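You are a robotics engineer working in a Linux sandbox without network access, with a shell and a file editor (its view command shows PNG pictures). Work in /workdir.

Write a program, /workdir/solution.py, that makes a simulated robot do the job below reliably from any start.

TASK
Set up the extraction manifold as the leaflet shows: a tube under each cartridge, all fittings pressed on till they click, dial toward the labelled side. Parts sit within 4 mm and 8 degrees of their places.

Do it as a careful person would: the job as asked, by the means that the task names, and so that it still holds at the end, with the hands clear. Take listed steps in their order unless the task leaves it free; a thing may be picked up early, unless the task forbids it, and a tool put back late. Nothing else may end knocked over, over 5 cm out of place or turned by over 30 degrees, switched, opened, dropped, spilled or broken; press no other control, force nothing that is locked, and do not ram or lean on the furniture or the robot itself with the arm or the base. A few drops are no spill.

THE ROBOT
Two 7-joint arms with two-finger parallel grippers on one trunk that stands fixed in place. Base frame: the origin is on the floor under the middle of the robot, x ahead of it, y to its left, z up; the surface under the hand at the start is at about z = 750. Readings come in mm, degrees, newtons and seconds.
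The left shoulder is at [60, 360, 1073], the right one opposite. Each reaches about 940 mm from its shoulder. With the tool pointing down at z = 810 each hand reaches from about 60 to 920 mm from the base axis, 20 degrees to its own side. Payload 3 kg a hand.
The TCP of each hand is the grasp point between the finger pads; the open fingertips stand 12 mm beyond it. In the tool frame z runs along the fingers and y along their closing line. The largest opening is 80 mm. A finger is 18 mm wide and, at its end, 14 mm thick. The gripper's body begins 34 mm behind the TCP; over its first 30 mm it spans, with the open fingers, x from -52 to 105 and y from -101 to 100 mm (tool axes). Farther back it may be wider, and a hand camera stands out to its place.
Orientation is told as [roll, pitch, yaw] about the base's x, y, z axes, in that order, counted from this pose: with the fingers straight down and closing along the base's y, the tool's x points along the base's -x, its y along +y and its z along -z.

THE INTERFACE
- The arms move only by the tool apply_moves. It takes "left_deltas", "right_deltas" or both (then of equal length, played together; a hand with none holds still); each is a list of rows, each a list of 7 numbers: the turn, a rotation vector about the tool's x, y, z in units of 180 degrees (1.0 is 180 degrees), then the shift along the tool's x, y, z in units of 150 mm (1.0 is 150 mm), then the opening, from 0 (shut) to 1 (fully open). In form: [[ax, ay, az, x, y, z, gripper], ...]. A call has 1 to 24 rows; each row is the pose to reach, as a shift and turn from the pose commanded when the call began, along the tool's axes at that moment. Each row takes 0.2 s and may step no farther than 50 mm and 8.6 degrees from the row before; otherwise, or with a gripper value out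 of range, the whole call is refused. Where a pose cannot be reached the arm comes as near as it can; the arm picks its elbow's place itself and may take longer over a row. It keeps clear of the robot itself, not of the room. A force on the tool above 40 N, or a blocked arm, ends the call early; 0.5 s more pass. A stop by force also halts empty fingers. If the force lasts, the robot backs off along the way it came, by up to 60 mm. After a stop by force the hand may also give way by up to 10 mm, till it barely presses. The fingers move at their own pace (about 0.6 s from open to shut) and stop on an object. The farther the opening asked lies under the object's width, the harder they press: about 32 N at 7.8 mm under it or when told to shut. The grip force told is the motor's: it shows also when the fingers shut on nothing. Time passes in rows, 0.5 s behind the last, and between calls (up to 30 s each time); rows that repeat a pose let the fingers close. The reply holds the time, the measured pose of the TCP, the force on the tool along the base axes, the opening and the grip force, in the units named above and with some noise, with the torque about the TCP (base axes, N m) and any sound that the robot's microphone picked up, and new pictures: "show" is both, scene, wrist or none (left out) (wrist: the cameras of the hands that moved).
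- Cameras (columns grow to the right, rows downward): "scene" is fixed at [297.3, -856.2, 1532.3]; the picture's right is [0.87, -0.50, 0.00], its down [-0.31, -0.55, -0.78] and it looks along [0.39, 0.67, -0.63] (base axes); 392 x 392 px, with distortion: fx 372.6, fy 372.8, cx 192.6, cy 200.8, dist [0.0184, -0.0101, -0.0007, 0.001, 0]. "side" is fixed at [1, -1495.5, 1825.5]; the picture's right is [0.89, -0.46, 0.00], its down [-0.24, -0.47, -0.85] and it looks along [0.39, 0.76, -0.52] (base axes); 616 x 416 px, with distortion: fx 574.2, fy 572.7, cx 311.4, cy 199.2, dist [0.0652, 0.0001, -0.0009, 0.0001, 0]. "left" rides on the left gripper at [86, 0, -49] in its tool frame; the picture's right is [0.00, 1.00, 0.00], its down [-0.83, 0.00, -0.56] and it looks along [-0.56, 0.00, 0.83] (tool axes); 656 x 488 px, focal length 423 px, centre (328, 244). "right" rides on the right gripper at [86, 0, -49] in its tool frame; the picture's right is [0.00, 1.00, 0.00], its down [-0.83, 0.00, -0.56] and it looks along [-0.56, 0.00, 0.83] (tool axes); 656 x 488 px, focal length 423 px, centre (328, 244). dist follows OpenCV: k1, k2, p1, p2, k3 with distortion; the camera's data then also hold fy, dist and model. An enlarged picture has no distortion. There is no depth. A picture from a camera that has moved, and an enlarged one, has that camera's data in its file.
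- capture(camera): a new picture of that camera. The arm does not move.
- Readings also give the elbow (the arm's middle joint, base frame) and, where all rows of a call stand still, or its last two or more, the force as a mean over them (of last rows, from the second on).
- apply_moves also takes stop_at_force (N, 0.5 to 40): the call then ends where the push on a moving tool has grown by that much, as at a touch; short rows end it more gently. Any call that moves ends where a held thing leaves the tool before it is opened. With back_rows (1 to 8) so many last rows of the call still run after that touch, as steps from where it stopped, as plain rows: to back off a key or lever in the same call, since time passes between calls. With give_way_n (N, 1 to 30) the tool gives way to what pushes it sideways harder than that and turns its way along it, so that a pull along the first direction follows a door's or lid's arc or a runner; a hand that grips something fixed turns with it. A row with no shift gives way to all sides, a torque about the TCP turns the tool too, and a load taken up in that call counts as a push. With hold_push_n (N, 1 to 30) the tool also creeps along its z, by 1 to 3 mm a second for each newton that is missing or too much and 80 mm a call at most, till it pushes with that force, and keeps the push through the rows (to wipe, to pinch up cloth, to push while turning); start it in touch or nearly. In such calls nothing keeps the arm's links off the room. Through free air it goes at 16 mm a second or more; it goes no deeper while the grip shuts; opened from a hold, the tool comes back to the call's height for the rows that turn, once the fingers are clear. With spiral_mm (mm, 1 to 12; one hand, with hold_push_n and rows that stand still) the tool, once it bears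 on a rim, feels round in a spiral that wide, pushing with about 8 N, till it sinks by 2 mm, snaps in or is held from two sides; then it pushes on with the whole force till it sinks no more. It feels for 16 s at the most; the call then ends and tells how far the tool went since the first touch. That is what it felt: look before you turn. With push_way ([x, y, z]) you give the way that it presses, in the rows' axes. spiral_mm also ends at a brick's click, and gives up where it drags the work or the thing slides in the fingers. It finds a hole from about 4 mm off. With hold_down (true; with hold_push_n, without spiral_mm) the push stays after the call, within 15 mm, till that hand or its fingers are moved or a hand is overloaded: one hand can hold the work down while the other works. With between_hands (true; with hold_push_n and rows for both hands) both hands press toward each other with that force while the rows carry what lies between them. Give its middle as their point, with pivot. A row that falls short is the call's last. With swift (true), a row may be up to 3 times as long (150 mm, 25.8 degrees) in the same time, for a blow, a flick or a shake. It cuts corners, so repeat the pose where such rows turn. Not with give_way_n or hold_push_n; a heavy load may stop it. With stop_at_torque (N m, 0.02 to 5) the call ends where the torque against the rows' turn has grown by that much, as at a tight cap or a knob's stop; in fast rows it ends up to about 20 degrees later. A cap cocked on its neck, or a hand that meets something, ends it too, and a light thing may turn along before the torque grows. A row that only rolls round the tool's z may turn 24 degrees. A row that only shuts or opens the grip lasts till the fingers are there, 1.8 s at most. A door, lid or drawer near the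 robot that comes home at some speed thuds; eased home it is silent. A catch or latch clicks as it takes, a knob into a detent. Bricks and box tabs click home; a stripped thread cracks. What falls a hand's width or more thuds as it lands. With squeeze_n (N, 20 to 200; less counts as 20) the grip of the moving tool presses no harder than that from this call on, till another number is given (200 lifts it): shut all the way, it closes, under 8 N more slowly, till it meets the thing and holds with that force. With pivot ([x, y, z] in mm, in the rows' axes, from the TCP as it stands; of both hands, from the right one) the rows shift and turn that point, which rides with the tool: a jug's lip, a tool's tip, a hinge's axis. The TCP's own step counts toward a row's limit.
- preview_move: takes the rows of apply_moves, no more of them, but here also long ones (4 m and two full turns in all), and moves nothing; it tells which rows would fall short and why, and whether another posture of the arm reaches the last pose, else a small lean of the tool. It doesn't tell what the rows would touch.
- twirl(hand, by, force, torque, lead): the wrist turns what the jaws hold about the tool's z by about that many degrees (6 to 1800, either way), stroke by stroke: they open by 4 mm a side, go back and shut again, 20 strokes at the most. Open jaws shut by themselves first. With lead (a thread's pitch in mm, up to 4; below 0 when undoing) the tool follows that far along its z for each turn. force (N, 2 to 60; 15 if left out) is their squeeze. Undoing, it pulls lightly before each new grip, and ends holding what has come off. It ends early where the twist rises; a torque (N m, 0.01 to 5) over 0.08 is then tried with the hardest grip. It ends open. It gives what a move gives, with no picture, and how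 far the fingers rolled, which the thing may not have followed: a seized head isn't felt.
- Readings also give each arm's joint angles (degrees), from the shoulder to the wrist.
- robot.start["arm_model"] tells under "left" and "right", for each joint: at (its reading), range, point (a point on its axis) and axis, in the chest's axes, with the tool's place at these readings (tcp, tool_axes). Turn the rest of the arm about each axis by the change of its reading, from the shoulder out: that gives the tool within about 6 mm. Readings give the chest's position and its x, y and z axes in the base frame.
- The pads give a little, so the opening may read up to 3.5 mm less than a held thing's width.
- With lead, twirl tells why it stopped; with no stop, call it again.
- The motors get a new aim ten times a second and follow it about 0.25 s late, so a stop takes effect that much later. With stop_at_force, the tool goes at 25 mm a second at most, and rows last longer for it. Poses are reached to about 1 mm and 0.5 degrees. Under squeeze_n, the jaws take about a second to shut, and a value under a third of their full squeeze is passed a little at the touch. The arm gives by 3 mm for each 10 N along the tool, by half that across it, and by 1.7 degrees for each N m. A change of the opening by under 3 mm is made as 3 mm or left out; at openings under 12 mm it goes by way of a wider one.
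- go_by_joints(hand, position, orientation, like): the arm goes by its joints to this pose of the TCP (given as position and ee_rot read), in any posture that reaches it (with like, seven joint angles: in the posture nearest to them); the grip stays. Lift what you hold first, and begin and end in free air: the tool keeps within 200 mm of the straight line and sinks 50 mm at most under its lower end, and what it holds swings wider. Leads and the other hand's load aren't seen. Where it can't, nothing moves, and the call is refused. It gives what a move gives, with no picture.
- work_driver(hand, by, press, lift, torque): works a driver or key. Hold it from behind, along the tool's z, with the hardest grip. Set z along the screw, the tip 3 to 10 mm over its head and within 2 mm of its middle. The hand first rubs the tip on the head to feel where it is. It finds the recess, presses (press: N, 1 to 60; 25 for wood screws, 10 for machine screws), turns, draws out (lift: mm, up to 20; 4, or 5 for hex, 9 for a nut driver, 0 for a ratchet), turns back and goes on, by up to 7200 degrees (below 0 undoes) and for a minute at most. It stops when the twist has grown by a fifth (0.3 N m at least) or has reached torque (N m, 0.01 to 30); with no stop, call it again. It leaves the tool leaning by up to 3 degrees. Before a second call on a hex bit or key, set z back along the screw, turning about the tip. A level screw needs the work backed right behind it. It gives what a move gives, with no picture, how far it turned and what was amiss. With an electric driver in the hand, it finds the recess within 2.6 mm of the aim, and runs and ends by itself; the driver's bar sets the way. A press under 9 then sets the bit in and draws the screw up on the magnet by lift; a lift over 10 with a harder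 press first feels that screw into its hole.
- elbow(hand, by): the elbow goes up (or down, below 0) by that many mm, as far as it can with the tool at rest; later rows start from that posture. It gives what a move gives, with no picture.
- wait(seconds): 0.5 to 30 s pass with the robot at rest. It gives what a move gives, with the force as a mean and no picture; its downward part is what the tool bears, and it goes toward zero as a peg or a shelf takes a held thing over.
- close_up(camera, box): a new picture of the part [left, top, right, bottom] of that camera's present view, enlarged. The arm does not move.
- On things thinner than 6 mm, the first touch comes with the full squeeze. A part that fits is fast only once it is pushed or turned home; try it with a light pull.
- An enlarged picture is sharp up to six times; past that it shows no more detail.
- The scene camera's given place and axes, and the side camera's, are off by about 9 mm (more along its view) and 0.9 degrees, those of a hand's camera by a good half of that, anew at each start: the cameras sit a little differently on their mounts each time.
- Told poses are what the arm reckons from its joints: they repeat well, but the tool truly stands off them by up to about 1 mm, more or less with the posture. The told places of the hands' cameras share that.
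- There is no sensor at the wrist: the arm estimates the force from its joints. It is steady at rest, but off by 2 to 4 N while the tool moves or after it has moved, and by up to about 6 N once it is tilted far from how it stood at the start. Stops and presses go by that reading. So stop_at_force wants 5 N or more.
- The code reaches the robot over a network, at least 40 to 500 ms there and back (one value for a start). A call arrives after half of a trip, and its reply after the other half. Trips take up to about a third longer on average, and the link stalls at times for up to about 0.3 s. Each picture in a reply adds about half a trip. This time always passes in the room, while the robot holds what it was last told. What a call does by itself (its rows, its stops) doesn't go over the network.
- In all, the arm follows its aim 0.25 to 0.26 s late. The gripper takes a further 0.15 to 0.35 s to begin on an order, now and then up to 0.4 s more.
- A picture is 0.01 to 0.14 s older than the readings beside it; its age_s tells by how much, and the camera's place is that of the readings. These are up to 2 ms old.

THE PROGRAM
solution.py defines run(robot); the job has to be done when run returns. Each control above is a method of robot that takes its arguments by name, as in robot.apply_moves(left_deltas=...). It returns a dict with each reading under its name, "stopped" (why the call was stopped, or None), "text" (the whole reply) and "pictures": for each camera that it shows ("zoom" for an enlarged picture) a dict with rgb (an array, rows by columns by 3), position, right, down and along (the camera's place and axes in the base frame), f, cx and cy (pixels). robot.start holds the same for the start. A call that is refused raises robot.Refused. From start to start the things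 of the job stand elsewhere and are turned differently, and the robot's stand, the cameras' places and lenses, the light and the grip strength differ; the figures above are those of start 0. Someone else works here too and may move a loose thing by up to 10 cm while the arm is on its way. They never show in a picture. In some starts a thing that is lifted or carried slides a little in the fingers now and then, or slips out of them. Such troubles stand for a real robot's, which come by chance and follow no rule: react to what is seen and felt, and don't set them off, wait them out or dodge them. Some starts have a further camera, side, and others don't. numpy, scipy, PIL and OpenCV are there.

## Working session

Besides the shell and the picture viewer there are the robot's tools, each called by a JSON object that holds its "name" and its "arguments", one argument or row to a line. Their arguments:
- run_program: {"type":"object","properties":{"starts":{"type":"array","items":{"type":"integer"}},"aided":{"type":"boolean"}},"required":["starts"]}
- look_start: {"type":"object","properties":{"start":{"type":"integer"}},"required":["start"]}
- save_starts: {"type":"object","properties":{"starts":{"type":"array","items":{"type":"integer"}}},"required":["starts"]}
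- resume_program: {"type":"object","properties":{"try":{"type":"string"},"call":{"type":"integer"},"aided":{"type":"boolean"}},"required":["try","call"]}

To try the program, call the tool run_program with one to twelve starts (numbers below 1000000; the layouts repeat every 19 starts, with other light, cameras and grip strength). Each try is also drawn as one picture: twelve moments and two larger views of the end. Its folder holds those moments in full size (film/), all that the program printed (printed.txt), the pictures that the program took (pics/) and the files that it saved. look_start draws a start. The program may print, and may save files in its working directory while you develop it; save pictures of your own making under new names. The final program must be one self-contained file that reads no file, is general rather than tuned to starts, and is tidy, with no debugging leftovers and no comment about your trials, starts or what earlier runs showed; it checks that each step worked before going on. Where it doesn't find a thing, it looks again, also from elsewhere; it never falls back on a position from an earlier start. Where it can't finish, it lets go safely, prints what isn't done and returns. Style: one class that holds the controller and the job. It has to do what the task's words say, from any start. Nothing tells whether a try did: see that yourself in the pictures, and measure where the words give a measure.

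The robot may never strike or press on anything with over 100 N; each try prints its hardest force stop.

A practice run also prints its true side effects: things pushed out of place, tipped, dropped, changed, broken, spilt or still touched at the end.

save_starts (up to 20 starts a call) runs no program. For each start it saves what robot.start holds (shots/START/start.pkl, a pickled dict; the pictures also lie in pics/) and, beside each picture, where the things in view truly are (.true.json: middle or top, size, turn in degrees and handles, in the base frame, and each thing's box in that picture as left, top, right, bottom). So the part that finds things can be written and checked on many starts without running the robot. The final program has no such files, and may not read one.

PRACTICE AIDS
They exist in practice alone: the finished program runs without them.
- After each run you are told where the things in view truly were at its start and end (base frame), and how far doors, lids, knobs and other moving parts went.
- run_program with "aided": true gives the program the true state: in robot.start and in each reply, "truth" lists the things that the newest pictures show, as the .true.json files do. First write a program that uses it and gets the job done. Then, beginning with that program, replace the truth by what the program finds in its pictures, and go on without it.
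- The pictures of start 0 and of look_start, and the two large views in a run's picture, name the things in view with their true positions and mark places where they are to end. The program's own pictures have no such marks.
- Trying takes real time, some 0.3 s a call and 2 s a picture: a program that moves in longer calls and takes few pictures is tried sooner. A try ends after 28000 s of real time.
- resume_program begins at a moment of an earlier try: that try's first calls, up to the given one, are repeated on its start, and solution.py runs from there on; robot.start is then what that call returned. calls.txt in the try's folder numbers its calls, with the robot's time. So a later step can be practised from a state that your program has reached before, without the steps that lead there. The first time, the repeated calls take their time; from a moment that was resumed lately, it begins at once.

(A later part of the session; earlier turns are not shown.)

```bash
cd /workdir; cat src/a_shapes.py src/b_vision.py
```

```text
"""Sets up a solid-phase extraction manifold with two arms and their hand cameras.

Every thing is a few boxes and rods. These shapes are fitted to the edges in the
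pictures, and they are the obstacles by which grips and ways are chosen. A part
that lies on the bench is first stood up in the rack and then taken from above.

Lengths are in mm, angles in degrees, poses are 4 x 4 matrices. A thing's own frame
has its origin at its foot or tip, z up, x to its back and y toward place 1.
"""
import collections
import functools
import itertools
from types import SimpleNamespace

import cv2
import numpy as np
from scipy import ndimage
from scipy.optimize import least_squares
from scipy.spatial.transform import Rotation

BENCH = 750.0
HANDS = ('left', 'right')
PLACES = (81, 53, 25, -25, -53, -81)


# ---------------------------------------------------------------- poses

def frame(x=0.0, y=0.0, z=0.0, yaw=0.0, pitch=0.0, roll=0.0):
    pose = np.eye(4)
    if yaw or pitch or roll:
        pose[:3, :3] = Rotation.from_euler('ZYX', [yaw, pitch, roll], degrees=True).as_matrix()
    pose[:3, 3] = x, y, z
    return pose


def twist(step):
    """The pose made of a shift and a rotation vector."""
    pose = frame(*step[:3])
    pose[:3, :3] = Rotation.from_rotvec(step[3:6], degrees=True).as_matrix()
    return pose


def untwist(pose):
    return np.r_[pose[:3, 3], Rotation.from_matrix(pose[:3, :3]).as_rotvec(degrees=True)]


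def gap(first, second):
    """The distance and the angle between two poses."""
    step = untwist(inv(first) @ second)
    return norm(step[:3]), norm(step[3:])


def carry(pose, points):
    return np.asarray(points) @ pose[:3, :3].T + pose[:3, 3]


def raised(pose, height):
    return frame(z=height) @ pose


def upright(pose):
    return pose[2, 2] > 0.8


def heading(vector):
    return np.degrees(np.arctan2(vector[1], vector[0]))


def unit(vectors):
    return vectors / (norm(vectors, axis=-1, keepdims=True) + 1e-9)


inv, norm = np.linalg.inv, np.linalg.norm
DOWN = frame(pitch=180)
SIZE = np.array([656.0, 488.0])
CAMERA = frame(86, 0, -49, pitch=-34.27) @ frame(yaw=90)


# ---------------------------------------------------------------- shapes

# Blueness, greenness and darkness against the bench.
COLOURS = {'bench': (0, 0, 0), 'white': (0, 0, 0), 'grey': (0, 0, 0), 'glass': (0, 0, 0),
           'dark': (0, 0, -0.2), 'blue': (0.27, -0.05, -0.09), 'green': (0.06, 0.17, -0.12),
           'red': (-0.31, -0.165, -0.08), 'amber': (-0.22, -0.025, -0.11), 'brass': (-0.18, 0.035, -0.1)}
NAMES, TINTS = list(COLOURS), np.array(list(COLOURS.values()))


def box(colour, x, y, z, base=frame()):
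    low, high = np.array([x, y, z], float).T
    return NAMES.index(colour), False, base @ frame(*(low + high) / 2), (high - low) / 2


def rod(colour, radius, z, base=frame()):
    return NAMES.index(colour), True, base @ frame(z=np.mean(z)), np.array([radius, radius, np.ptp(z) / 2])


def hole(colour, radius, x, y, z):
    return rod(colour, radius, (z - 1, z + 0.05), frame(x, y))


def moved(pose, shape):
    return [(colour, is_rod, pose @ place, half) for colour, is_rod, place, half in shape]


RACK_SEATS = {'stopcock': [frame(0, 42 * k, 5) for k in range(6)],
              'cartridge': [frame(68, 42 * k, 4) for k in range(1, 6)],
              'tube': [frame(134.3, 42 * k, 4) for k in range(1, 6)],
              'gauge': [frame(134.3, 2, 34)]}
RACK_SEATS['plug'] = RACK_SEATS['stopcock']

# The first solid of a shape is the mark by which it is spotted.
SHAPES = {
    'stopcock': [rod('blue', 5.8, (8, 36.8)), rod('white', 1.9, (0.3, 8)), rod('white', 4.2, (-9, 7), frame(z=17, pitch=90)),
                 box('white', (-14, -9.2), (-1.7, 1.7), (9.2, 24.8))],
    'plug': [rod('red', 6, (8, 25.6)), rod('red', 1.9, (0.3, 8))],
    'cartridge': [rod('green', 7.7, (39, 69)), rod('white', 7.7, (11, 39)), rod('white', 7.7, (69, 75)),
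                  rod('white', 10.5, (75, 76.5)), rod('white', 1.9, (0.3, 11)), hole('dark', 6.5, 0, 0, 76.5)],
    'tube': [rod('amber', 7.75, (5, 81)), rod('white', 7.9, (81, 89.2)), rod('amber', 7.75, (89.2, 99.3)), rod('amber', 5, (0, 5))],
    'gauge': [rod('dark', 20.9, (-8.8, 8.8), frame(z=45, pitch=90)), rod('white', 18.9, (-9, -8), frame(z=45, pitch=90)),
              rod('brass', 7, (10, 17.5)), rod('brass', 4.5, (17.5, 25)), rod('brass', 4, (0, 10))],
    'carrier': [box('blue', (-10.5, 10.5), (-6.7, 6.7), (64, 101.2)), box('white', (-17, 17), (-94.7, 94.7), (58.5, 63.2)),
                box('white', (-39.5, 39.5), (-96.7, 96.7), (10, 11.2)), box('glass', (-39.5, 39.5), (-97, 97), (0, 10))],
    'lid': [box('blue', (-15.2, 15.2), (-8.2, 8.2), (19, 41)), box('white', (-50, 50), (-107.4, 107.4), (9.8, 17.3)),
            box('white', (-41, 41), (-98, 98), (0, 9.8)), rod('brass', 8.8, (18, 30.5), frame(37)),
            *(rod('dark', 5.9, (18.2, 27.4), frame(y=y)) for y in PLACES)],
    'tank': [box('blue', (-47.6, -47.5), (-40, 40), (11.6, 30.4)),
             rod('brass', 6.7, (104.9, 111), frame(z=30, roll=-90)), rod('brass', 3.7, (111, 126.6), frame(z=30, roll=-90)),
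             *(box('glass', x, (-105, 105), (0, 122)) for x in ((-47.5, -42.5), (42.5, 47.5))),
             *(box('glass', (-47.5, 47.5), y, (0, 122)) for y in ((-105, -100), (100, 105)))],
    'rack': [box('grey', (-27, 33), (-19.5, 231), (0, 13)), box('grey', (33, 98), (-19.5, 231), (0, 33.5)),
             box('grey', (98, 170), (-19.5, 231), (0, 44)),
             *(hole('dark', 2.4, *seat[:2, 3], 13) for seat in RACK_SEATS['stopcock']),
             *(hole('dark', 9, *seat[:2, 3], 33.5) for seat in RACK_SEATS['cartridge']),
             *(hole('dark', 9, *seat[:2, 3], 44) for seat in RACK_SEATS['tube'])],
}
SHAPES['filled rack'] = [rod(colour, 7.75, z, seat) for seat in RACK_SEATS['tube'] for colour, z in
                         (('amber', (40, 81)), ('white', (81, 89)), ('amber', (89, 99.5)))] + SHAPES['rack']

# Behind the rack stand the leaflet and other people's things: the arms keep out of there.
KEEP_OUT = [box('glass', (0, 600), (-1500, 1500), (0, 700), frame(224, pitch=16))]


def hand_shape(opening):
    """The gripper and its camera in the tool frame; the pads come first."""
    fingers = [box(colour, (-x, x), sorted(side * (opening / 2 + np.array(y))), z)
               for colour, x, y, z in (('dark', 9, (0, 14), (-6.5, 12)), ('grey', 10, (3, 20), (-20, -6.5)),
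                                       ('grey', 10.5, (9, 25), (-34, -20))) for side in (-1, 1)]
    return fingers + [box('white', (-20, 20), (-95, 95), (-42, -34)), box('white', (-28, 28), (-101, 101), (-110, -42)),
                      box('white', (-52, -28), (-18, 18), (-83, -49)),
                      box('dark', (0, 66), (-8, 8), (-5.5, 5.5), frame(26, 0, -91, pitch=-22)),
                      box('dark', (-12, 12), (-12, 12), (-25, -1), CAMERA)]


def stack(shape):
    colour, is_rod, pose, half = map(np.array, zip(*shape))
    return SimpleNamespace(colour=colour, is_rod=is_rod, turn=pose[:, :3, :3], middle=pose[:, :3, 3], half=half)


def skin(shape, step):
    """Points all over the surface of a shape."""
    points = []
    for _, is_rod, pose, half in shape:
        grid = np.array(list(itertools.product(*(np.linspace(-h, h, int(np.ceil(2 * h / step)) + 1) for h in half))))
        grid = grid[(np.abs(grid) > half - 1e-6).any(1)]
        if is_rod:
            grid[:, :2] *= np.minimum(1, half[0] / (norm(grid[:, :2], axis=1, keepdims=True) + 1e-9))
        points.append(carry(pose, grid))
    return np.vstack(points)


def cover(shape, step, radius=0):
    """Balls (x, y, z, radius) on the surface of a shape."""
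    points = skin(shape, step)
    return np.c_[points, np.full(len(points), radius)]


@functools.lru_cache(maxsize=None)
def hand_balls(opening):
    """Groups of balls that cover the hand. Those of the pads are hollow: they may come a little nearer to things."""
    shape = hand_shape(opening)
    wrist = np.array([[0, 0, -125, 52], [0, 0, -165, 52], [0, 0, -210, 55], [0, 0, -250, 45], [0, -58, -132, 32.0]])
    return [cover(shape[:2], 5, -2), cover(shape[2:6], 7.5), cover(shape[-2:], 6), cover(shape[6:-2], 9), wrist]


def room_around(pose, balls, solids, most):
    """The least distance from the balls to the solids and (but for hollow balls) to the bench, told up to `most`."""
    points, radii = carry(pose, balls[:, :3]), balls[:, 3]
    room = min(most, (points[:, 2] - radii).min() - BENCH) if radii[0] >= 0 else most
    extent = np.einsum('mij,mj->mi', np.abs(solids.turn), solids.half) + most + radii.max()
    for k in np.flatnonzero(((solids.middle + extent > points.min(0)) & (solids.middle - extent < points.max(0))).all(1)):
        local = (points - solids.middle[k]) @ solids.turn[k]
        beyond = np.abs(local) - solids.half[k]
        if solids.is_rod[k]:
            beyond = np.c_[np.hypot(local[:, 0], local[:, 1]) - solids.half[k, 0], beyond[:, 2]]
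        outside = np.maximum(beyond, 0)
        distance = np.sqrt(np.einsum('ni,ni->n', outside, outside))
        room = min(room, (np.where(distance > 0, distance, -1) - radii).min())
        if room < 0:
            break
    return room


def cast(solids, eye, points):
    """For the rays from the eye through the points: the first solid met and how far off it is."""
    rays, away = unit(points - eye), eye - solids.middle
    close = (away ** 2 - solids.half ** 2).sum(1) < (rays @ away.T) ** 2
    ray, solid = np.nonzero(close & (solids.colour != NAMES.index('glass')))
    origin, half = np.einsum('mji,mj->im', solids.turn, away)[:, solid], solids.half[solid].T
    way = np.einsum('pji,pj->ip', solids.turn[solid], rays[ray]) + 1e-12
    ends = (-half - origin) / way, (half - origin) / way
    near, far = np.minimum(*ends), np.maximum(*ends)
    a, b = (way[:2] ** 2).sum(0), (origin[:2] * way[:2]).sum(0)
    square = b * b - a * ((origin[:2] ** 2).sum(0) - half[0] ** 2)
    root = np.sign(square) * np.sqrt(np.abs(square))
    enter = np.maximum(near[2], np.where(solids.is_rod[solid], (-b - root) / a, near[:2].max(0)))
    leave = np.minimum(far[2], np.where(solids.is_rod[solid], (-b + root) / a, far[:2].min(0)))
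    depth = np.full(close.shape, np.inf)
    depth[ray, solid] = np.where((enter < leave) & (enter > 0), enter, np.inf)
    return np.where(depth.min(1) < np.inf, depth.argmin(1), -1), depth.min(1)

# ---------------------------------------------------------------- pictures

def project(view, points):
    local = (points - view.pose[:3, 3]) @ view.pose[:3, :3]
    return local[..., :2] / np.maximum(local[..., 2:], 1) * view.focal + view.centre


def at_height(view, pixels, z):
    """Where the rays through the pixels meet the level z."""
    flat = (np.asarray(pixels, float) - view.centre) / view.focal
    rays = np.concatenate([flat, np.ones_like(flat[..., :1])], -1) @ view.pose[:3, :3].T
    return view.pose[:3, 3] + rays * (z - view.pose[2, 3]) / rays[..., 2:]


def inside(view, pixels, margin=3):
    return ((pixels > margin) & (pixels < np.array(view.rgb.shape[1::-1]) - 1 - margin)).all(-1)


def sample(image, pixels):
    return cv2.remap(image, pixels.astype(np.float32), None, cv2.INTER_LINEAR, borderMode=cv2.BORDER_REPLICATE)


def balanced(rgb, white):
    """The picture without the camera's cast and exposure."""
    image = cv2.GaussianBlur(rgb.astype(np.float32), (0, 0), 0.7) / np.float32(white)
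    return image / np.percentile(image[::4, ::4], 70)


def tints(colours):
    """Blueness, greenness and brightness."""
    red, green, blue = np.moveaxis(colours, -1, 0)
    total = red + green + blue + 0.15
    return np.stack([(blue - red) / total, (green - (red + blue) / 2) / total, 0.15 * np.log(total / 3.15)], -1)


def speckle_matches(views, search, step):
    """Pixels of the same bench speckles in each pair of views."""
    half, size = int(14 / step), int(700 / step)
    corner = np.mean([at_height(view, view.centre, BENCH) for view in views], 0) - [350, 350, 0]
    grid = corner + step * np.dstack([*np.indices((size, size)), np.zeros((size, size))])
    maps = []
    for view in views:
        pixels = project(view, grid)
        fingers = (pixels[..., 1] > 360) & (np.abs(pixels[..., 0] - view.centre[0]) > 140)
        grey = np.log(sample(view.rgb, pixels).astype(np.float32).mean(2) + 5)
        detail = cv2.GaussianBlur(grey, (0, 0), 0.9 / step) - cv2.GaussianBlur(grey, (0, 0), 3.5 / step)
        seen = cv2.erode((inside(view, pixels) & ~fingers).astype(np.uint8), np.ones((2 * half + 7,) * 2))
        maps.append((np.clip(detail, -0.08, 0.08), seen))
    matches, wide = [], half + search
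    for (first, (one, seen)), (second, (other, also_seen)) in itertools.combinations(zip(views, maps), 2):
        pairs = []
        for i, j in itertools.product(range(wide, size - wide - 1, 2 * half), repeat=2):
            patch = one[i - half:i + half + 1, j - half:j + half + 1]
            if not (seen[i, j] and also_seen[i, j]) or np.mean(np.abs(patch) > 0.079) > 0.08:
                continue
            score = cv2.matchTemplate(other[i - wide:i + wide + 1, j - wide:j + wide + 1], patch, cv2.TM_CCOEFF_NORMED)
            k, m = np.unravel_index(score.argmax(), score.shape)
            if score[k, m] > 0.55 and 0 < min(k, m) and max(k, m) < 2 * search:
                shift = [k + summit(*score[k - 1:k + 2, m]) - search, m + summit(*score[k, m - 1:m + 2]) - search, 0]
                pairs.append([project(first, grid[i, j]), project(second, grid[i, j] + step * np.array(shift))])
        if len(pairs) > 4:
            matches.append((first, second, np.array(pairs)))
    return matches


def summit(before, peak, after):
    return np.clip((after - before) / (2 * (2 * peak - before - after) + 1e-9), -0.5, 0.5)


def pad_edges(views, mount):
    """Points on the straight edges of the open pads (tool frame), and the pixels and pixel normals that they show at."""
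    marks = np.array([[(6.75, y, 11.3), (0.61, 0, 0.79)] for y in np.arange(43, 48.5)]
                     + [[(9, 49, z), (0.55, 0.84, 0)] for z in range(-3, 9, 2)])
    points, outward = np.vstack([marks, marks * [1, -1, 1]]).transpose(1, 0, 2)
    steady = SimpleNamespace(pose=CAMERA @ mount, focal=views[0].focal, centre=views[0].centre,
                             image=np.mean([view.image for view in views], 0))
    change, seen = np.tile(-TINTS[NAMES.index('dark')], (len(points), 1)), points
    for reach in (3, 1):
        shifts, clear, _ = edge_shifts(steady, seen, outward, change, reach)
        seen = seen + shifts[:, None] * outward
    pixels = project(steady, seen)
    kept = (clear > 0.15) & inside(views[0], pixels, 5)
    return points[kept], pixels[kept], unit(project(steady, seen + outward) - pixels)[kept]


def camera_mount(views):
    """How the camera truly sits on its hand: all views must agree on the bench's speckles and on the pads."""
    def misses(error):
        for view in views:
            view.pose = view.told @ twist(error)
        apart = [at_height(first, pairs[:, 0], BENCH) - at_height(second, pairs[:, 1], BENCH)
                 for first, second, pairs in matches]
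        on_hand = SimpleNamespace(pose=CAMERA @ twist(error), focal=views[0].focal, centre=views[0].centre)
        beside = np.repeat(((project(on_hand, points) - pixels) * normals).sum(1), 40)
        return np.concatenate([each[:, :2].ravel() for each in apart] + [beside, error / [10, 10, 10, 1, 1, 1]])

    error, (points, pixels, normals) = np.zeros(6), (np.zeros((0, size)) for size in (3, 2, 2))
    for search, step in ((26, 1.0), (5, 0.7)):
        matches = speckle_matches(views, search, step)
        error = least_squares(misses, error, loss='soft_l1', f_scale=0.5).x
        points, pixels, normals = pad_edges(views, twist(error))
        error = least_squares(misses, error, loss='soft_l1', f_scale=0.7).x
        misses(error)
    return twist(error)


@functools.lru_cache(maxsize=None)
def edge_points(kind):
    """Rows of point, direction, rod radius and solid along all the edges that a shape can show."""
    rows = []
    for index, (colour, is_rod, pose, half) in enumerate(SHAPES[kind]):
        if NAMES[colour] == 'glass':
            continue
        step, marks = max(1.0, half.max() / 12), []
        for axis in (2,) if is_rod else range(3):
            along = np.eye(3)[axis]
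            count = int(2 * (half[axis] - 0.7) / step)
            spots = (np.arange(count) - (count - 1) / 2) * step
            if is_rod:
                marks += [(spot * along, along, side * half[0]) for spot in spots for side in (-1, 1)]
            else:
                corners = [half * np.roll([0, a, b], axis) for a, b in itertools.product((-1, 1), repeat=2)]
                marks += [(corner + spot * along, along, 0) for spot in spots for corner in corners]
        if is_rod:
            for angle in np.linspace(0, 2 * np.pi, int(np.clip(4 * half[0], 12, 40)), endpoint=False):
                marks += [(half * [np.cos(angle), np.sin(angle), side], [-np.sin(angle), np.cos(angle), 0], 0)
                          for side in (-1, 1)]
        rows += [[*carry(pose, point), *pose[:3, :3] @ way, radius, index] for point, way, radius in marks]
    if kind == 'stopcock':  # where the white barrel comes out of the body
        round_barrel = np.linspace(0, 2 * np.pi, 28, endpoint=False)
        y, z = 4.15 * np.cos(round_barrel), 17 + 4.15 * np.sin(round_barrel)
        for side in (-1, 1):
            seam = np.c_[side * np.sqrt(5.8 ** 2 - y ** 2), y, z]
            rows += np.c_[seam, unit(np.gradient(seam, axis=0)), np.zeros((len(seam), 2))].tolist()
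    return np.array(rows)


def outline(kind, pose, view, others):
    """The edges that the thing shows in the view: points, their normals, and the change of tint across them."""
    eye, rows = view.pose[:3, 3], edge_points(kind)
    points, way, radius, own = carry(pose, rows[:, :3]), rows[:, 3:6] @ pose[:3, :3].T, rows[:, 6:7], rows[:, 7]
    toward = eye - points - way * ((eye - points) * way).sum(1, keepdims=True)
    lean = np.clip(radius / (norm(toward, axis=1, keepdims=True) + 1e-9), -1, 1)
    points = points + radius * (lean * unit(toward) + np.sqrt(1 - lean ** 2) * np.cross(way, unit(toward)))
    shown = inside(view, project(view, points), 6) & (np.abs((unit(points - eye) * way).sum(1)) < 0.98)
    points, way, own = points[shown], way[shown], own[shown]
    normals = unit(np.cross(way, points - eye))
    solids = stack(moved(pose, SHAPES[kind]) + others)
    (before, near), (after, far) = (cast(solids, eye, points + side * 0.35 * normals) for side in (-1, 1))
    colours = np.append(solids.colour, NAMES.index('bench'))
    behind = np.where(before == own, far, near) - norm(points - eye, axis=1)
    kept = ((before == own) != (after == own)) & (behind > -2) & ((colours[before] != colours[after]) | (behind > 4))
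    return points[kept], normals[kept], (TINTS[colours[after]] - TINTS[colours[before]])[kept]


def edge_shifts(view, points, normals, change, reach):
    """How far along its normal each edge truly lies, how clear it is there, and its pixel's size."""
    pixel = norm(points - view.pose[:3, 3], axis=1) / view.focal
    step = np.maximum(reach / 8, 0.6 * pixel)
    shifts = np.arange(-12, 13) * step[:, None]
    profile = sample(view.image, project(view, points[:, None] + shifts[..., None] * normals[:, None]))
    mean = profile.mean(1, keepdims=True)
    evenly = 10 * tints(mean + (profile - mean) / 10)  # linear in the colours, so that blur doesn't shift an edge
    slope = 3.76 * ndimage.gaussian_filter1d(evenly, 1.5, axis=1, order=1, mode='nearest')
    size = (change ** 2).sum(1, keepdims=True)
    clear = np.where(size > 0, np.einsum('nkc,nc->nk', slope, change) / (size + 1e-9), np.abs(slope[..., 2]) / 0.04)
    away = shifts / np.maximum(reach, 1.5 * pixel)[:, None]
    rank = np.where(np.abs(away) <= 1, clear * (1 - 0.4 * away ** 2), -9)
    row, best = np.arange(len(points)), rank.argmax(1)
    before, peak, after = (clear[row, best + k] for k in (-1, 0, 1))
    return shifts[row, best] + step * summit(before, peak, after), np.clip(peak, 0, 1) * (peak >= np.maximum(before, after)), pixel


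def in_the_way(kind, pose, view, others):
    """Those other solids that may hide the thing or lie behind it."""
    if not others:
        return []
    eye, solids, points = view.pose[:3, 3], stack(others), carry(pose, edge_points(kind)[::5, :3])
    rays = unit(points - eye)
    spread = norm(np.cross(rays[:, None], solids.middle - eye), axis=2).min(0)
    return list(itertools.compress(others, spread < norm(solids.half, axis=1) + 10))


def fit(kind, pose, views, others, slack, reaches=(4, 2, 1.2, 1.2), axes=None):
    """Moves the shape onto its edges in the views; gives its pose and the share of edges that it met.

    `slack` is how far it may shift along and turn about `axes` (if left out: level ones at its mark, x along
    a lying thing). A stopcock is also free to spin about its own axis.
    """
    if axes is None:
        axes = frame(*(pose @ SHAPES[kind][0][2])[:3, 3], heading(pose[:3, 2]))
    slack = np.r_[slack, 30 * (kind == 'stopcock')]
    hiding = [in_the_way(kind, pose, view, view.hand + others) for view in views]
    first, step, stiff = inv(axes) @ pose, np.zeros(7), np.diag(1 / np.maximum(slack, 1e-4) ** 2)
    for reach in reaches:
        found = []
        for view, solids in zip(views, hiding):
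            points, normals, change = outline(kind, pose, view, solids)
            if len(points):
                found.append((points, normals, change.any(1), *edge_shifts(view, points, normals, change, reach)))
        if sum(len(each[0]) for each in found) < 15:
            return pose, 0.0
        points, normals, coloured, shifts, clear, pixel = map(np.concatenate, zip(*found))
        spin = np.cross(points - pose[:3, 3], normals) @ pose[:3, 2]
        points, normals = carry(inv(axes), points) - step[:3], normals @ axes[:3, :3]
        lever, worth = np.c_[normals, np.radians(np.c_[np.cross(points, normals), spin])], np.where(coloured, 1, 0.3)
        weight = worth * np.minimum(clear / 0.4, 1) ** 2 / (0.12 + 0.5 * pixel) ** 2 * min(1, 5 * len(found) / worth.sum())
        scale, change = np.maximum(reach / 3, 0.7 * pixel), np.zeros(7)
        for wider in (3, 1.5, 1, 1):
            robust = weight / (1 + ((shifts - lever @ change) / (wider * scale)) ** 2) ** 2
            change = np.linalg.solve(lever.T * robust @ lever + stiff, lever.T * robust @ shifts - stiff @ step)
        step += change
        pose = axes @ twist(step) @ first @ frame(yaw=step[6])
    met = np.minimum(clear / 0.3, 1) * np.exp(-((shifts - lever @ change) / np.maximum(reach / 2.5 + 0.3, 1.3 * pixel)) ** 2)
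    return pose, float(met @ worth / (worth.sum() + 8))


def handle_proof(pose, view, others):
    """How many more of the faint edges of a stopcock's handle are there than are wanting."""
    points, normals, change = outline('stopcock', pose, view, in_the_way('stopcock', pose, view, view.hand + others))
    outer = norm(carry(inv(pose), points)[:, :2], axis=1) > 6.3
    if not outer.any():
        return 0
    shifts, clear, _ = edge_shifts(view, points[outer], normals[outer], change[outer], 1)
    return (np.minimum(clear / 0.3, 1) * np.exp(-(shifts / 0.8) ** 2) - 0.45).sum()


def best_fit(kind, poses, views, others, *how):
    """The best of the fits from several poses; in doubt, the one that is turned like the first."""
    def merit(each):
        proof = np.mean([handle_proof(each[0], view, others) for view in views]) if kind == 'stopcock' else 0
        return each[1] + proof / 100 - gap(each[0], poses[0])[1] / 9000

    return max((fit(kind, pose, views, others, *how) for pose in poses), key=merit)


def spots(view, colour):
    """The middles of the patches of a colour, and of their halves, with their areas in pixels."""
    tint, wanted = tints(view.image), np.float32(TINTS[NAMES.index(colour)])
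    if colour == 'dark':
        mask = tint[..., 2] < 0.6 * wanted[2]
    else:
        along, across = np.moveaxis(tint[..., :2] @ np.array([wanted[:2], [-wanted[1], wanted[0]]]).T, -1, 0)
        mask = (along > 0.42 * wanted[:2] @ wanted[:2]) & (np.abs(across) < 0.45 * along)
    mask = cv2.morphologyEx(mask.astype(np.uint8), cv2.MORPH_OPEN, np.ones((2, 2)))
    labels, _ = ndimage.label(cv2.morphologyEx(mask, cv2.MORPH_CLOSE, np.ones((3, 3))))
    for pixels in ndimage.value_indices(labels, ignore_value=0).values():
        pixels = np.array(pixels[::-1], float).T
        if len(pixels) >= 25:
            offsets = pixels - pixels.mean(0)
            side = offsets @ np.linalg.eigh(offsets.T @ offsets)[1][:, 1] > 0
            yield from ((part.mean(0), len(part)) for part in (pixels, pixels[side], pixels[~side]))


def mark_areas(kind, poses, view):
    """How many pixels the thing's mark would fill at each of the poses."""
    _, is_rod, place, half = SHAPES[kind][0]
    sight = (inv(poses @ place) @ view.pose[:, 3])[:, :3]
    facing = np.abs(unit(sight))
    if is_rod:
        area = np.pi * half[0] ** 2 * facing[:, 2] + 4 * half[0] * half[2] * norm(facing[:, :2], axis=1)
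    else:
        area = 4 * facing @ (half.prod() / half)
    return area * (view.focal / norm(sight, axis=1)) ** 2


@functools.lru_cache(maxsize=None)
def core_points(kind):
    """Points inside a shape's solids, and the tints that they should show."""
    shape = [solid for solid in SHAPES[kind] if NAMES[solid[0]] != 'glass']
    points = [carry(pose, np.outer((-0.75, -0.25, 0.25, 0.75), half * ((0, 0, 1) if is_rod else 1)))
              for _, is_rod, pose, half in shape]
    return np.vstack(points), np.repeat(TINTS[[solid[0] for solid in shape]], 4, 0)


def likeness(kind, poses, view):
    """A quick measure, up to 1, of how well the colours in the view suit the thing at each of the poses."""
    points, wanted = core_points(kind)
    pixels = project(view, points @ poses[:, :3, :3].transpose(0, 2, 1) + poses[:, None, :3, 3])
    apart = norm(tints(sample(view.image, pixels)) - wanted, axis=2)
    worth = np.where(wanted.any(1), 1, 0.3)
    return (np.maximum(0, 1 - apart / 0.22) * inside(view, pixels)) @ worth / worth.sum()


def spun(kind, pose, step=60):
    """The pose and, for a stopcock, those with its handle elsewhere."""
    return [pose @ frame(yaw=spin) for spin in range(0, 360, step if kind == 'stopcock' else 360)]


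def twins(kind, pose, step=60):
    """The pose and those that look much like it: with the handle elsewhere, or end for end."""
    mark = frame(*(pose @ SHAPES[kind][0][2])[:3, 3])
    ends = [pose, mark @ frame(yaw=180) @ inv(mark) @ pose] if kind == 'lid' or not upright(pose) else [pose]
    return [each for end in ends for each in spun(kind, end, step)]
```

```bash
cd /workdir; cat src/c_arm.py src/d_class.py
```

```text
# ---------------------------------------------------------------- arms

def chain(arm, joints):
    """The joints' places and axes and the tool's pose, for many postures at once."""
    pose, places, axes = np.tile(arm.chest, (len(joints), 1, 1)), [], []
    for point, axis, angle in zip(arm.point, arm.axis, np.radians(joints - arm.at).T):
        places.append(pose[:, :3, :3] @ point + pose[:, :3, 3])
        axes.append(pose[:, :3, :3] @ axis)
        turn = np.tile(np.eye(4), (len(joints), 1, 1))
        turn[:, :3, :3] = Rotation.from_rotvec(np.outer(angle, axis)).as_matrix()
        turn[:, :3, 3] = point - turn[:, :3, :3] @ point
        pose = pose @ turn
    return np.stack(places, 1), np.stack(axes, 1), pose @ arm.tool


EASY_POSTURE = np.array([0, 10, 0, 110, 0, 65, -45])
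STRAIN = np.array([0.1, 0.1, 1.5, 0.1, 0.4, 0.4, 0.1]) / 90 ** 2


def strain(arm, joints):
    """How awkward postures are: far from the easy one, or near a joint's end."""
    squeezed = np.maximum(0, 1 - np.minimum(joints - arm.low, arm.high - joints) / 12)
    return (joints - EASY_POSTURE) ** 2 @ STRAIN + (squeezed ** 2).sum(-1)


def nearest_postures(arm, tools, joints, easing=0):
    """Joint angles near the given ones for many tool poses, and whether they reach them."""
    for count in range(easing + 8):
        joints = np.clip(joints, arm.low, arm.high)
        places, axes, now = chain(arm, joints)
        turn = Rotation.from_matrix(tools[:, :3, :3] @ now[:, :3, :3].transpose(0, 2, 1)).as_rotvec()
        error = np.c_[(tools[:, :3, 3] - now[:, :3, 3]) / 300, turn]
        levers = np.concatenate([np.cross(axes, now[:, None, :3, 3] - places) / 300, axes], 2)
        ease = np.zeros_like(joints)
        if count < easing:
            ease = np.radians(np.stack([strain(arm, joints - k) - strain(arm, joints + k) for k in np.eye(7)], 1) * 500)
            ease = np.clip(ease, -0.1, 0.1)
        miss = (error - np.einsum('nji,nj->ni', levers, ease))[..., None]
        step = ease + (levers @ np.linalg.solve(levers.transpose(0, 2, 1) @ levers + 0.002 * np.eye(6), miss))[..., 0]
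        last, joints = joints, joints + np.degrees(step / np.maximum(1, np.abs(step).max(1, keepdims=True) / 0.35))
    return last, norm(error, axis=1) < 0.005


def postures(arm, tools):
    """Easy joint angles for many tool poses, with the forearm twisted where need be, and whether they reach them."""
    side = np.sign(arm.axis[0][2])
    bearing = heading((tools[:, :3, 3] - carry(arm.chest, arm.point[0])).T)
    roll = side * (bearing - heading(tools[:, :3, 1].T) + 90)
    joints, reached = np.zeros((len(tools), 7)), np.zeros(len(tools), bool)
    for twisted in (0, 110, -110):
        seeds = np.tile(EASY_POSTURE, (len(tools), 1)).astype(float)
        seeds[:, 0], seeds[:, 4], seeds[:, 6] = side * bearing, twisted, (roll - twisted + 225) % 360 - 225
        if not reached.all():
            joints[~reached], reached[~reached] = nearest_postures(arm, tools[~reached], seeds[~reached], 24)
    return joints, reached


def arm_balls(places, axes):
    """Balls that cover the wrist and the forearm, which bulges to one side."""
    wrist, forearm = places[5], places[3] - places[5]
    return np.array([[*(wrist + forearm * share), 65] for share in (0, 0.2, 0.45, 0.7, 1)]
                    + [[*(wrist + forearm * share + axes[5] * aside), 52] for share, aside in ((0, 80), (0.25, 70))]
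                    + [[*places[6], 56]])


def glide(poses, shift, turn):
    """Rows along a chain of poses, each of that shift and turn at the most, slower toward both ends."""
    legs = [untwist(inv(first) @ second) for first, second in zip(poses, poses[1:])]
    passed = np.cumsum([0] + [max(norm(leg[:3]) / shift, norm(leg[3:]) / turn, 1e-3) for leg in legs])
    shares = np.linspace(0, 1, int(1.5 * passed[-1]) + 2)[1:-1]
    marks = np.interp(shares ** 2 * (3 - 2 * shares) * passed[-1], passed, range(len(poses)))
    return [poses[int(mark)] @ twist(legs[int(mark)] * (mark % 1)) for mark in marks] + [poses[-1]]


def looking(eye, target, yaw=None):
    """The tool pose at which its camera looks from the eye at the target."""
    sight = np.subtract(target, eye)
    yaw = heading(sight) if yaw is None else yaw
    ahead = sight @ frame(yaw=yaw)[:3, 0]
    return frame(*eye, yaw, np.degrees(np.arctan2(-sight[2], ahead)) - 55.73) @ DOWN @ frame(*-CAMERA[:3, 3])


def room_at(tool, places, axes, body, solids, most):
    """The room round an arm: `body` covers its hand in the tool frame, `places` and `axes` are its joints'."""
    for pose, balls in [(tool, group) for group in body] + [(frame(), arm_balls(places, axes))]:
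        most = room_around(pose, balls, solids, most) if most > 1 else most
    return most


# ---------------------------------------------------------------- grips

# The width in the jaws, the fingertips' height on a standing thing, the TCP's place along a lying one, its length.
GRIP = {'stopcock': (12, 27, 35, 37), 'plug': (12, 12, 26.5, 26), 'cartridge': (15.5, 44.5, 59, 76.5),
        'tube': (16, 81, 88, 100), 'gauge': (42, 33, 45, 66), 'carrier': (14, 78, 0, 0), 'lid': (16, 30, 0, 0),
        'tank': (5, 105, 0, 0)}
ROUND = ('plug', 'cartridge', 'tube')
STICKS = ('tube', 'cartridge')
PLAY = 10  # how much wider than the thing the jaws open


def pad_depth(tilt):
    """How far the pads of a tilted hand reach under its TCP."""
    return 12 * np.cos(np.radians(tilt)) + 9 * abs(np.sin(np.radians(tilt)))


def grip(take, width, cost, skew=0, held=None):
    """A way to take a thing: the tool in its frame before and after the jaws have shut, and what speaks against it."""
    slant = np.radians(abs(skew))
    return SimpleNamespace(take=take, held=take if held is None else held, width=width, cost=cost + slant * 2,
                           opening=round(width / np.cos(slant) + 18 * np.tan(slant)) + PLAY)


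def standing_grips(kind):
    width, tips, middle, _ = GRIP[kind]
    tilts = (0, -12) if kind == 'stopcock' else (0, -8, 8, -16, 16, -25)
    if kind == 'tank':  # by its front wall
        return [grip(frame(-45, z=tips + pad_depth(0), yaw=spin) @ DOWN, width, 0) for spin in (-90, 90)]
    if kind == 'gauge':  # by the rim of its case, or by dial and back
        return ([grip(frame(back, z=middle, roll=roll) @ frame(yaw=spin, pitch=tilt) @ DOWN, width, abs(tilt) / 25 + abs(roll) / 80 + back / 20)
                 for spin in (0, 180) for tilt in tilts[:5] for roll in (0, -15, 15, -30, 30) for back in (0, 6)]
                + [grip(frame(z=middle + 5, yaw=spin, pitch=tilt) @ DOWN, 18, abs(tilt) / 25)
                   for spin in (-90, 90) for tilt in (*tilts, 25)])
    holds = [(tilt, 0) for tilt in tilts] + [(-25, 3)] * (kind == 'tube')
    return [grip(frame(z=tips + higher + pad_depth(tilt), yaw=spin, pitch=tilt) @ DOWN, width, abs(tilt) / 25 + higher / 12)
            for spin in range(0, 360, 15 if kind in RACK_SEATS else 180) for tilt, higher in holds]


def lying_grips(kind, pose, to_stand):
    """To stand a thing up, the hand leans halfway toward its top; to shift it, any grip will do."""
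    width, _, along, length = GRIP[kind]

    def tool(place, yaw, tilt):
        x, y, z = carry(pose, (0, 0, place))
        return inv(pose) @ frame(x, y, max(z - 5.2, BENCH + 0.8) + pad_depth(tilt), heading(pose[:3, 2]) + yaw, tilt) @ DOWN

    if to_stand:
        return [grip(tool(along, 0, tilt), width, abs(tilt - 51) / 50) for tilt in (51, 52.5, 46, 40)]
    middle = along if kind == 'stopcock' else SHAPES[kind][0][2][2, 3]
    sides = [grip(tool(middle + shift, yaw + skew, tilt), width, abs(tilt) / 80 + abs(shift) / 20, skew, tool(middle + shift, yaw, tilt))
             for shift in ((-4, -20, -34) if length > 70 else (0, 3)) for yaw in (0, 180)
             for tilt in (0, -20, 20, 40) for skew in (0, -20, 20, -40, 40)]
    if kind == 'stopcock':  # the pads must clear its handle
        handle = stack(moved(pose, SHAPES[kind][3:]))
        sides = [way for way in sides if room_around(pose @ way.take, hand_balls(19)[0], handle, 3) > 2.9]
    ends = [grip(tool(length / 2, yaw, tilt) @ frame(aside), length, 1.5 + abs(tilt) / 80 + abs(aside) / 10)
            for yaw in (-90, 90) for tilt in (0, -20, 20) for aside in (0, -5, 5) if length < 60 and tilt * aside == 0]
    return sides + ends


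def strokes(kind, pose):
    """Straight pushes with a stick on a lying thing: where they begin, their way, and where they may take its middle."""
    length, body = GRIP[kind][3], carry(pose, skin(SHAPES[kind], 3))
    middle = carry(pose, (0, 0, length / 2))
    for yaw, aside in itertools.product(range(0, 360, 15), np.array([0, -0.1, 0.1, -0.25, 0.25, -0.4, 0.4]) * length):
        line = frame(*middle[:2], BENCH + 2.5, yaw) @ frame(y=aside)
        ahead, beside, _ = carry(inv(line), body).T
        if np.abs(beside).min() < 2:
            behind = ahead[np.abs(beside) < 11].min() - 12
            way = line[:3, 0] * (ahead[np.abs(beside) < 2].min() - behind + 30)
            yield frame(*carry(line, (behind, 0, 0))), way, middle + line[:3, 0] * 38 / (1 + (5 * aside / length) ** 2)


# ---------------------------------------------------------------- the job

# Where the cameras look from and at, left hand and right hand together.
OVERVIEWS = ((((380, 150, 1170), (600, 150)), ((380, -420, 1170), (620, -420))),
             (((520, 400, 1110), (590, 130)), ((520, -190, 1110), (600, -450))),
             (((560, 110, 1130), (600, 110)), ((560, -310, 1130), (600, -310))),
             (((520, -60, 1110), (590, 160)), ((500, -600, 1110), (590, -330))),
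             (((400, 90, 1000), (540, 90)), ((390, -280, 1000), (560, -280))))
PARKING = {'left': frame(330, 480, 1100) @ DOWN, 'right': frame(330, -520, 1100) @ DOWN}

MOST_MOVES, MOST_SETBACKS = 40, 4  # for one step
SWING_ROOM = 140  # how far over the tallest thing the TCP stays when the arm goes by its joints
REACH = 738  # how far from its shoulder a hand can hold the gauge, clear of the cartridges

NEEDED = {'tube': 5, 'cartridge': 5, 'stopcock': 5, 'plug': 1, 'gauge': 1}
STANDING = {'rack': [frame(z=BENCH, yaw=yaw) for yaw in range(-30, 31, 3)],
            'tank': [frame(z=BENCH, yaw=yaw) for yaw in range(-45, 46, 3)],
            'lid': [frame(z=BENCH + 4, yaw=yaw) for yaw in range(0, 360, 6)],
            'carrier': [frame(z=BENCH + 4, yaw=yaw) for yaw in range(-90, 90, 10)]}
LYING = {'stopcock': [frame(z=6, pitch=90) @ frame(yaw=spin) for spin in (102, -102)],
         'cartridge': [frame(z=7.25, pitch=87.55)], 'plug': [frame(z=6, pitch=90)], 'tube': [frame(z=8, pitch=90)],
         'gauge': [frame(z=9, pitch=90) @ frame(yaw=spin) for spin in (0, 180)]}

# How far a fit may shift a thing (x, y, z) and turn it (about x, y, z), and the shares of its edges that it must meet.
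UPRIGHT = np.array([20, 20, 0.2, 0.05, 0.05, 10])
SEATED = np.array([2, 2, 1.5, 1, 1, 20])
LOOSE = np.array([10, 10, 1, 3, 3, 20])
IN_JAWS = np.array([0.4, 0.3, 1.5, 0.5, 2, 3])
SLID = np.array([5, 0.3, 5, 0.5, 15, 10])
NEAR_MOUTH = np.array([2, 2, 0.5, 0.05, 0.05, 0.3])
LABEL_BELOW = np.array([2, 0.1, 0.1, 0.05, 0.05, 0.3])
ASKEW = np.array([10, 10, 6, 8, 8, 15])
FAINT, SEEN, CLEAR, SURE, FIRM = 0.2, 0.3, 0.42, 0.48, 0.62

# The leaflet's steps: what goes on or into what, its seat there, and how far under the mouth that seat lies.
# A number stands for the thing that was placed in that step.
STEPS = [('carrier', 'tank', frame(z=8), 114),
         *(('tube', 'carrier', frame(y=y, z=4), 59) for y in PLACES[:5]),
         ('lid', 'tank', frame(z=113), 9),
         *(('stopcock', 'lid', frame(y=y, z=20), 8) for y in PLACES[:5]),
         ('plug', 'lid', frame(y=PLACES[5], z=20), 8),
         *(('cartridge', step, frame(z=29), 8) for step in range(7, 12)),
         ('gauge', 'lid', frame(37, z=21), 10)]
FITTINGS = ('stopcock', 'plug', 'cartridge', 'gauge')
RACK_DEPTH = {'stopcock': 8, 'plug': 8, 'cartridge': 29.5, 'tube': 40, 'gauge': 10}


def kind_of(name):
    return name.rstrip(' 0123456789')


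class ManifoldJob:
    """Drives the robot, keeps track of where things are, and builds up the manifold."""

    def __init__(self, robot):
        self.robot, self.state = robot, robot.start
        self.arms = {hand: self.read_arm(robot.start['arm_model'][hand]) for hand in HANDS}
        self.opening = dict.fromkeys(HANDS, 80.0)
        self.mount = dict.fromkeys(HANDS, frame())
        self.white = {}
        self.things = {}  # name: (what holds it, its pose there)
        self.placed = {}  # step: name
        self.working = 'right'
        self.surveys, self.drawn = 0, False
        self.spent = []  # tool poses that are better not tried again
        self.doubted = []  # poses at which a close look showed nothing
        self.attempt = self.taken_at = self.in_trouble = self.clicked = None

    # ---- what is where

    def read_arm(self, model):
        chest, tool = frame(*self.state['chest position']), frame(*model['tcp'])
        chest[:3, :3], tool[:3, :3] = (Rotation.from_matrix(np.transpose(axes)).as_matrix()
                                       for axes in (self.state['chest axes'], model['tool_axes']))
        low, high = np.transpose(model['range']) + [[4], [-4]]
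        low[3] = 45  # an elbow any straighter gains no reach
        return SimpleNamespace(chest=chest, tool=tool, point=np.array(model['point']), axis=unit(np.array(model['axis'])),
                               at=np.array(model['at']), low=low, high=high)

    def joints(self, hand):
        return np.array(self.state[hand + '_joint angles'], float)

    def pose(self, name):
        if name is None:
            return frame()
        if name in HANDS:
            return frame(*self.state[name + '_position'], *self.state[name + '_ee_rot'][::-1]) @ DOWN
        holder, pose = self.things[name]
        return self.pose(holder) @ pose

    def note(self, name, pose, holder=None):
        self.things[name] = holder, inv(self.pose(holder)) @ pose

    def base(self, name):
        """The lowest thing of the stack that a thing is part of."""
        holder = self.things[name][0]
        return self.base(holder) if holder in self.things else name

    def shift(self, name, pose):
        """Notes that a thing has moved, and its whole stack with it."""
        base = self.base(name)
        self.note(base, pose @ inv(self.pose(name)) @ self.pose(base))

    def next_step(self):
        """The number of the first step that isn't done, and that step with its host's name."""
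        number = min(set(range(len(STEPS))) - set(self.placed))
        kind, host, seat, depth = STEPS[number]
        return number, (kind, self.placed.get(host, host), seat, depth)

    def held_by(self, holder):
        return [name for name, (other, _) in self.things.items() if other == holder]

    def shapes(self, without=()):
        return [solid for name in self.things if name not in without
                for solid in moved(self.pose(name), SHAPES[kind_of(name)])]

    def obstacles(self, without=()):
        keep_out = moved(self.pose('rack') if 'rack' in self.things else frame(500, z=BENCH), KEEP_OUT)
        return stack(self.shapes([*without, *self.held_by(self.working)]) + keep_out)

    # ---- moving

    def play(self, paths, **options):
        """Takes each hand through its tool poses; tells why it stopped, if it did."""
        starts = {hand: self.pose(hand) for hand in paths}
        length = max(map(len, paths.values()))
        for first in range(0, length, 24):
            rows = {}
            for hand, path in paths.items():
                part = [path[min(k, len(path) - 1)] for k in range(first, min(first + 24, length))]
                steps = [untwist(inv(starts[hand]) @ pose) for pose in part]
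                rows[hand + '_deltas'] = [np.r_[step[3:] / 180, step[:3] / 150, self.opening[hand] / 80].tolist()
                                          for step in steps]
                starts[hand] = part[-1]
            self.state = self.robot.apply_moves(**rows, **options)
            if self.state['stopped']:
                break
        return self.state['stopped']

    def move(self, hand, goal, pace=30, **options):
        return self.play({hand: glide([self.pose(hand), goal], pace, 6)}, **options)

    def set_jaws(self, hand, opening):
        self.opening[hand] = opening
        self.play({hand: [self.pose(hand)]})
        return self.state[hand + '_opening']

    def swing(self, hand, posture, halvings=3):
        """Goes to a posture by the joints, in shorter legs where that is refused; tells why it stopped, if it did."""
        goal = chain(self.arms[hand], posture[None])[2][0]
        yaw, pitch, roll = Rotation.from_matrix((goal @ DOWN)[:3, :3]).as_euler('ZYX', degrees=True)
        try:
            self.state = self.robot.go_by_joints(hand=hand, position=goal[:3, 3].tolist(),
                                                 orientation=[roll, pitch, yaw], like=posture.tolist())
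        except self.robot.Refused as refusal:
            halfway = (self.joints(hand) + posture) / 2
            return self.swing(hand, halfway, halvings - 1) or self.swing(hand, posture, halvings - 1) if halvings else str(refusal)
        return self.state['stopped']

    def body(self, hand):
        """Balls that cover the hand and what it holds, in the tool frame."""
        loads = [cover(moved(self.things[name][1], SHAPES[kind_of(name)]), 12) for name in self.held_by(hand)]
        return loads + hand_balls(round(max(self.opening[hand], self.state[hand + '_opening'])))

    def column(self, hand, tool, posture, heights):
        """The tool pose taken up to each height, drawn toward the shoulder as far as the reach asks, and its postures."""
        arm, pulls = self.arms[hand], (0, 15, 30, 50, 80, 120, -40, -80)
        inward = unit(carry(arm.chest, arm.point[0])[:2] - tool[:2, 3])
        tools = np.array([frame(*inward * np.clip(pull, -rise, rise), rise) @ tool
                          for rise in np.maximum(0, heights - tool[2, 3]) for pull in pulls])
        joints, reached = nearest_postures(arm, tools, [posture] * len(tools))
        reached = reached.reshape(len(heights), len(pulls))
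        chosen = np.maximum.accumulate((reached.argmax(1) + len(pulls) * np.arange(len(heights))) * reached.any(1))
        return tools[chosen], joints[chosen]

    def way(self, hand, start, goal, posture, lowest):
        """Tool poses up from the start, across, and down to the goal, as low as is clear; the postures at the corners."""
        body, solids = self.body(hand), self.obstacles()
        heights = np.arange(min(start[2, 3], goal[2, 3]), 1230, 25)
        ups, firsts = self.column(hand, start, self.joints(hand), heights)
        downs, lasts = self.column(hand, goal, posture, heights)
        for k in np.flatnonzero(heights >= lowest):
            length = gap(ups[k], downs[k])[0] + 2.5 * np.abs(lasts[k] - firsts[k]).max()
            places, axes, tools = chain(self.arms[hand], np.linspace(firsts[k], lasts[k], int(length / 25) + 2))
            if all(room_at(*each, body, solids, 18) >= 18 for each in zip(tools, places, axes)):
                break
        return [start, *ups[:k + 1]], [ups[k], *tools[1:-1], downs[k]], [*downs[k::-1], goal], firsts[k], lasts[k]

    def travel(self, hand, goal, lift=0):
        """Goes straight up by `lift`, then over everything to the goal.

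        Where the forearm has to twist, the arm goes by its joints. That way can't be foreseen, so it is taken high up.
        """
        (posture,), _ = postures(self.arms[hand], goal[None])
        for by_joints in (False, True):
            now = self.pose(hand)
            lowest = SWING_ROOM + skin(self.shapes(self.held_by(hand)), 100)[:, 2].max() if by_joints else 0
            up, across, down, first, last = self.way(hand, raised(now, lift), goal, posture, min(lowest, 1200))
            rise = (glide([now, up[0]], 30, 6) if lift else []) + glide(up, 60, 12)
            if by_joints:
                stop = (self.play({hand: rise}, swift=True) or self.swing(hand, last)
                        or self.play({hand: glide([self.pose(hand), *down[1:]], 60, 12)}, swift=True))
            elif abs(last[2] - first[2]) < 25 and abs(last[4] - first[4]) < 35:
                rows = rise + [up[-1]] + glide(across, 80, 16) + [down[0]] + glide(down, 45, 12)
                stop, lift = self.play({hand: rows}, swift=True), 0
            else:
                continue
            if stop:
                raise RuntimeError(f'the {hand} arm was stopped on its way: {stop}')
            if np.all(np.less(gap(self.pose(hand), goal), (8, 3))):
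                return
        raise RuntimeError(f'the {hand} arm does not get there')

    def park(self, hand):
        if gap(self.pose(hand), PARKING[hand])[0] > 20:
            self.travel(hand, PARKING[hand])

    # ---- seeing

    def look(self, hand, points=None):
        """A picture from the hand's camera; with points, enlarged to the part that holds them."""
        if points is None:
            picture = self.robot.capture(camera=hand)['pictures'][hand]
        else:
            whole = SimpleNamespace(pose=self.pose(hand) @ CAMERA @ self.mount[hand], focal=422.9, centre=SIZE / 2)
            pixels = np.clip(project(whole, points), 0, SIZE)
            half = SIZE / 2 * np.clip(((np.ptp(pixels, axis=0) + 44) / SIZE).max(), 1 / 6, 1)
            middle = np.clip((pixels.min(0) + pixels.max(0)) / 2, half, SIZE - half)
            picture = self.robot.close_up(camera=hand, box=np.r_[middle - half, middle + half].tolist())['pictures']['zoom']
        told = frame(*picture['position'])
        told[:3, :3] = Rotation.from_matrix(np.c_[picture['right'], picture['down'], picture['along']]).as_matrix()
        rgb = np.ascontiguousarray(picture['rgb'])
        white = self.white.setdefault(hand, np.median(rgb.reshape(-1, 3), 0) + 1)
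        return SimpleNamespace(rgb=rgb, image=balanced(rgb, white), told=told, pose=told @ self.mount[hand],
                               focal=picture['f'], centre=np.array([picture['cx'], picture['cy']]) - 0.5,
                               hand=moved(self.pose(hand), hand_shape(self.state[hand + '_opening'])))

    def overview(self):
        """Both hands go round the bench, by another way each time; gives each one's views."""
        views, aside = {hand: [] for hand in HANDS}, (0, (0, 50, 20), (-30, -50, 20))[self.surveys % 3]
        for stations in OVERVIEWS[:-1] if self.placed else OVERVIEWS:
            self.play({hand: glide([self.pose(hand), looking(np.add(eye, aside), (*target, BENCH))], 90, 20)
                       for hand, (eye, target) in zip(HANDS, stations)}, swift=True)
            for hand in HANDS:
                views[hand].append(self.look(hand))
        return views
```

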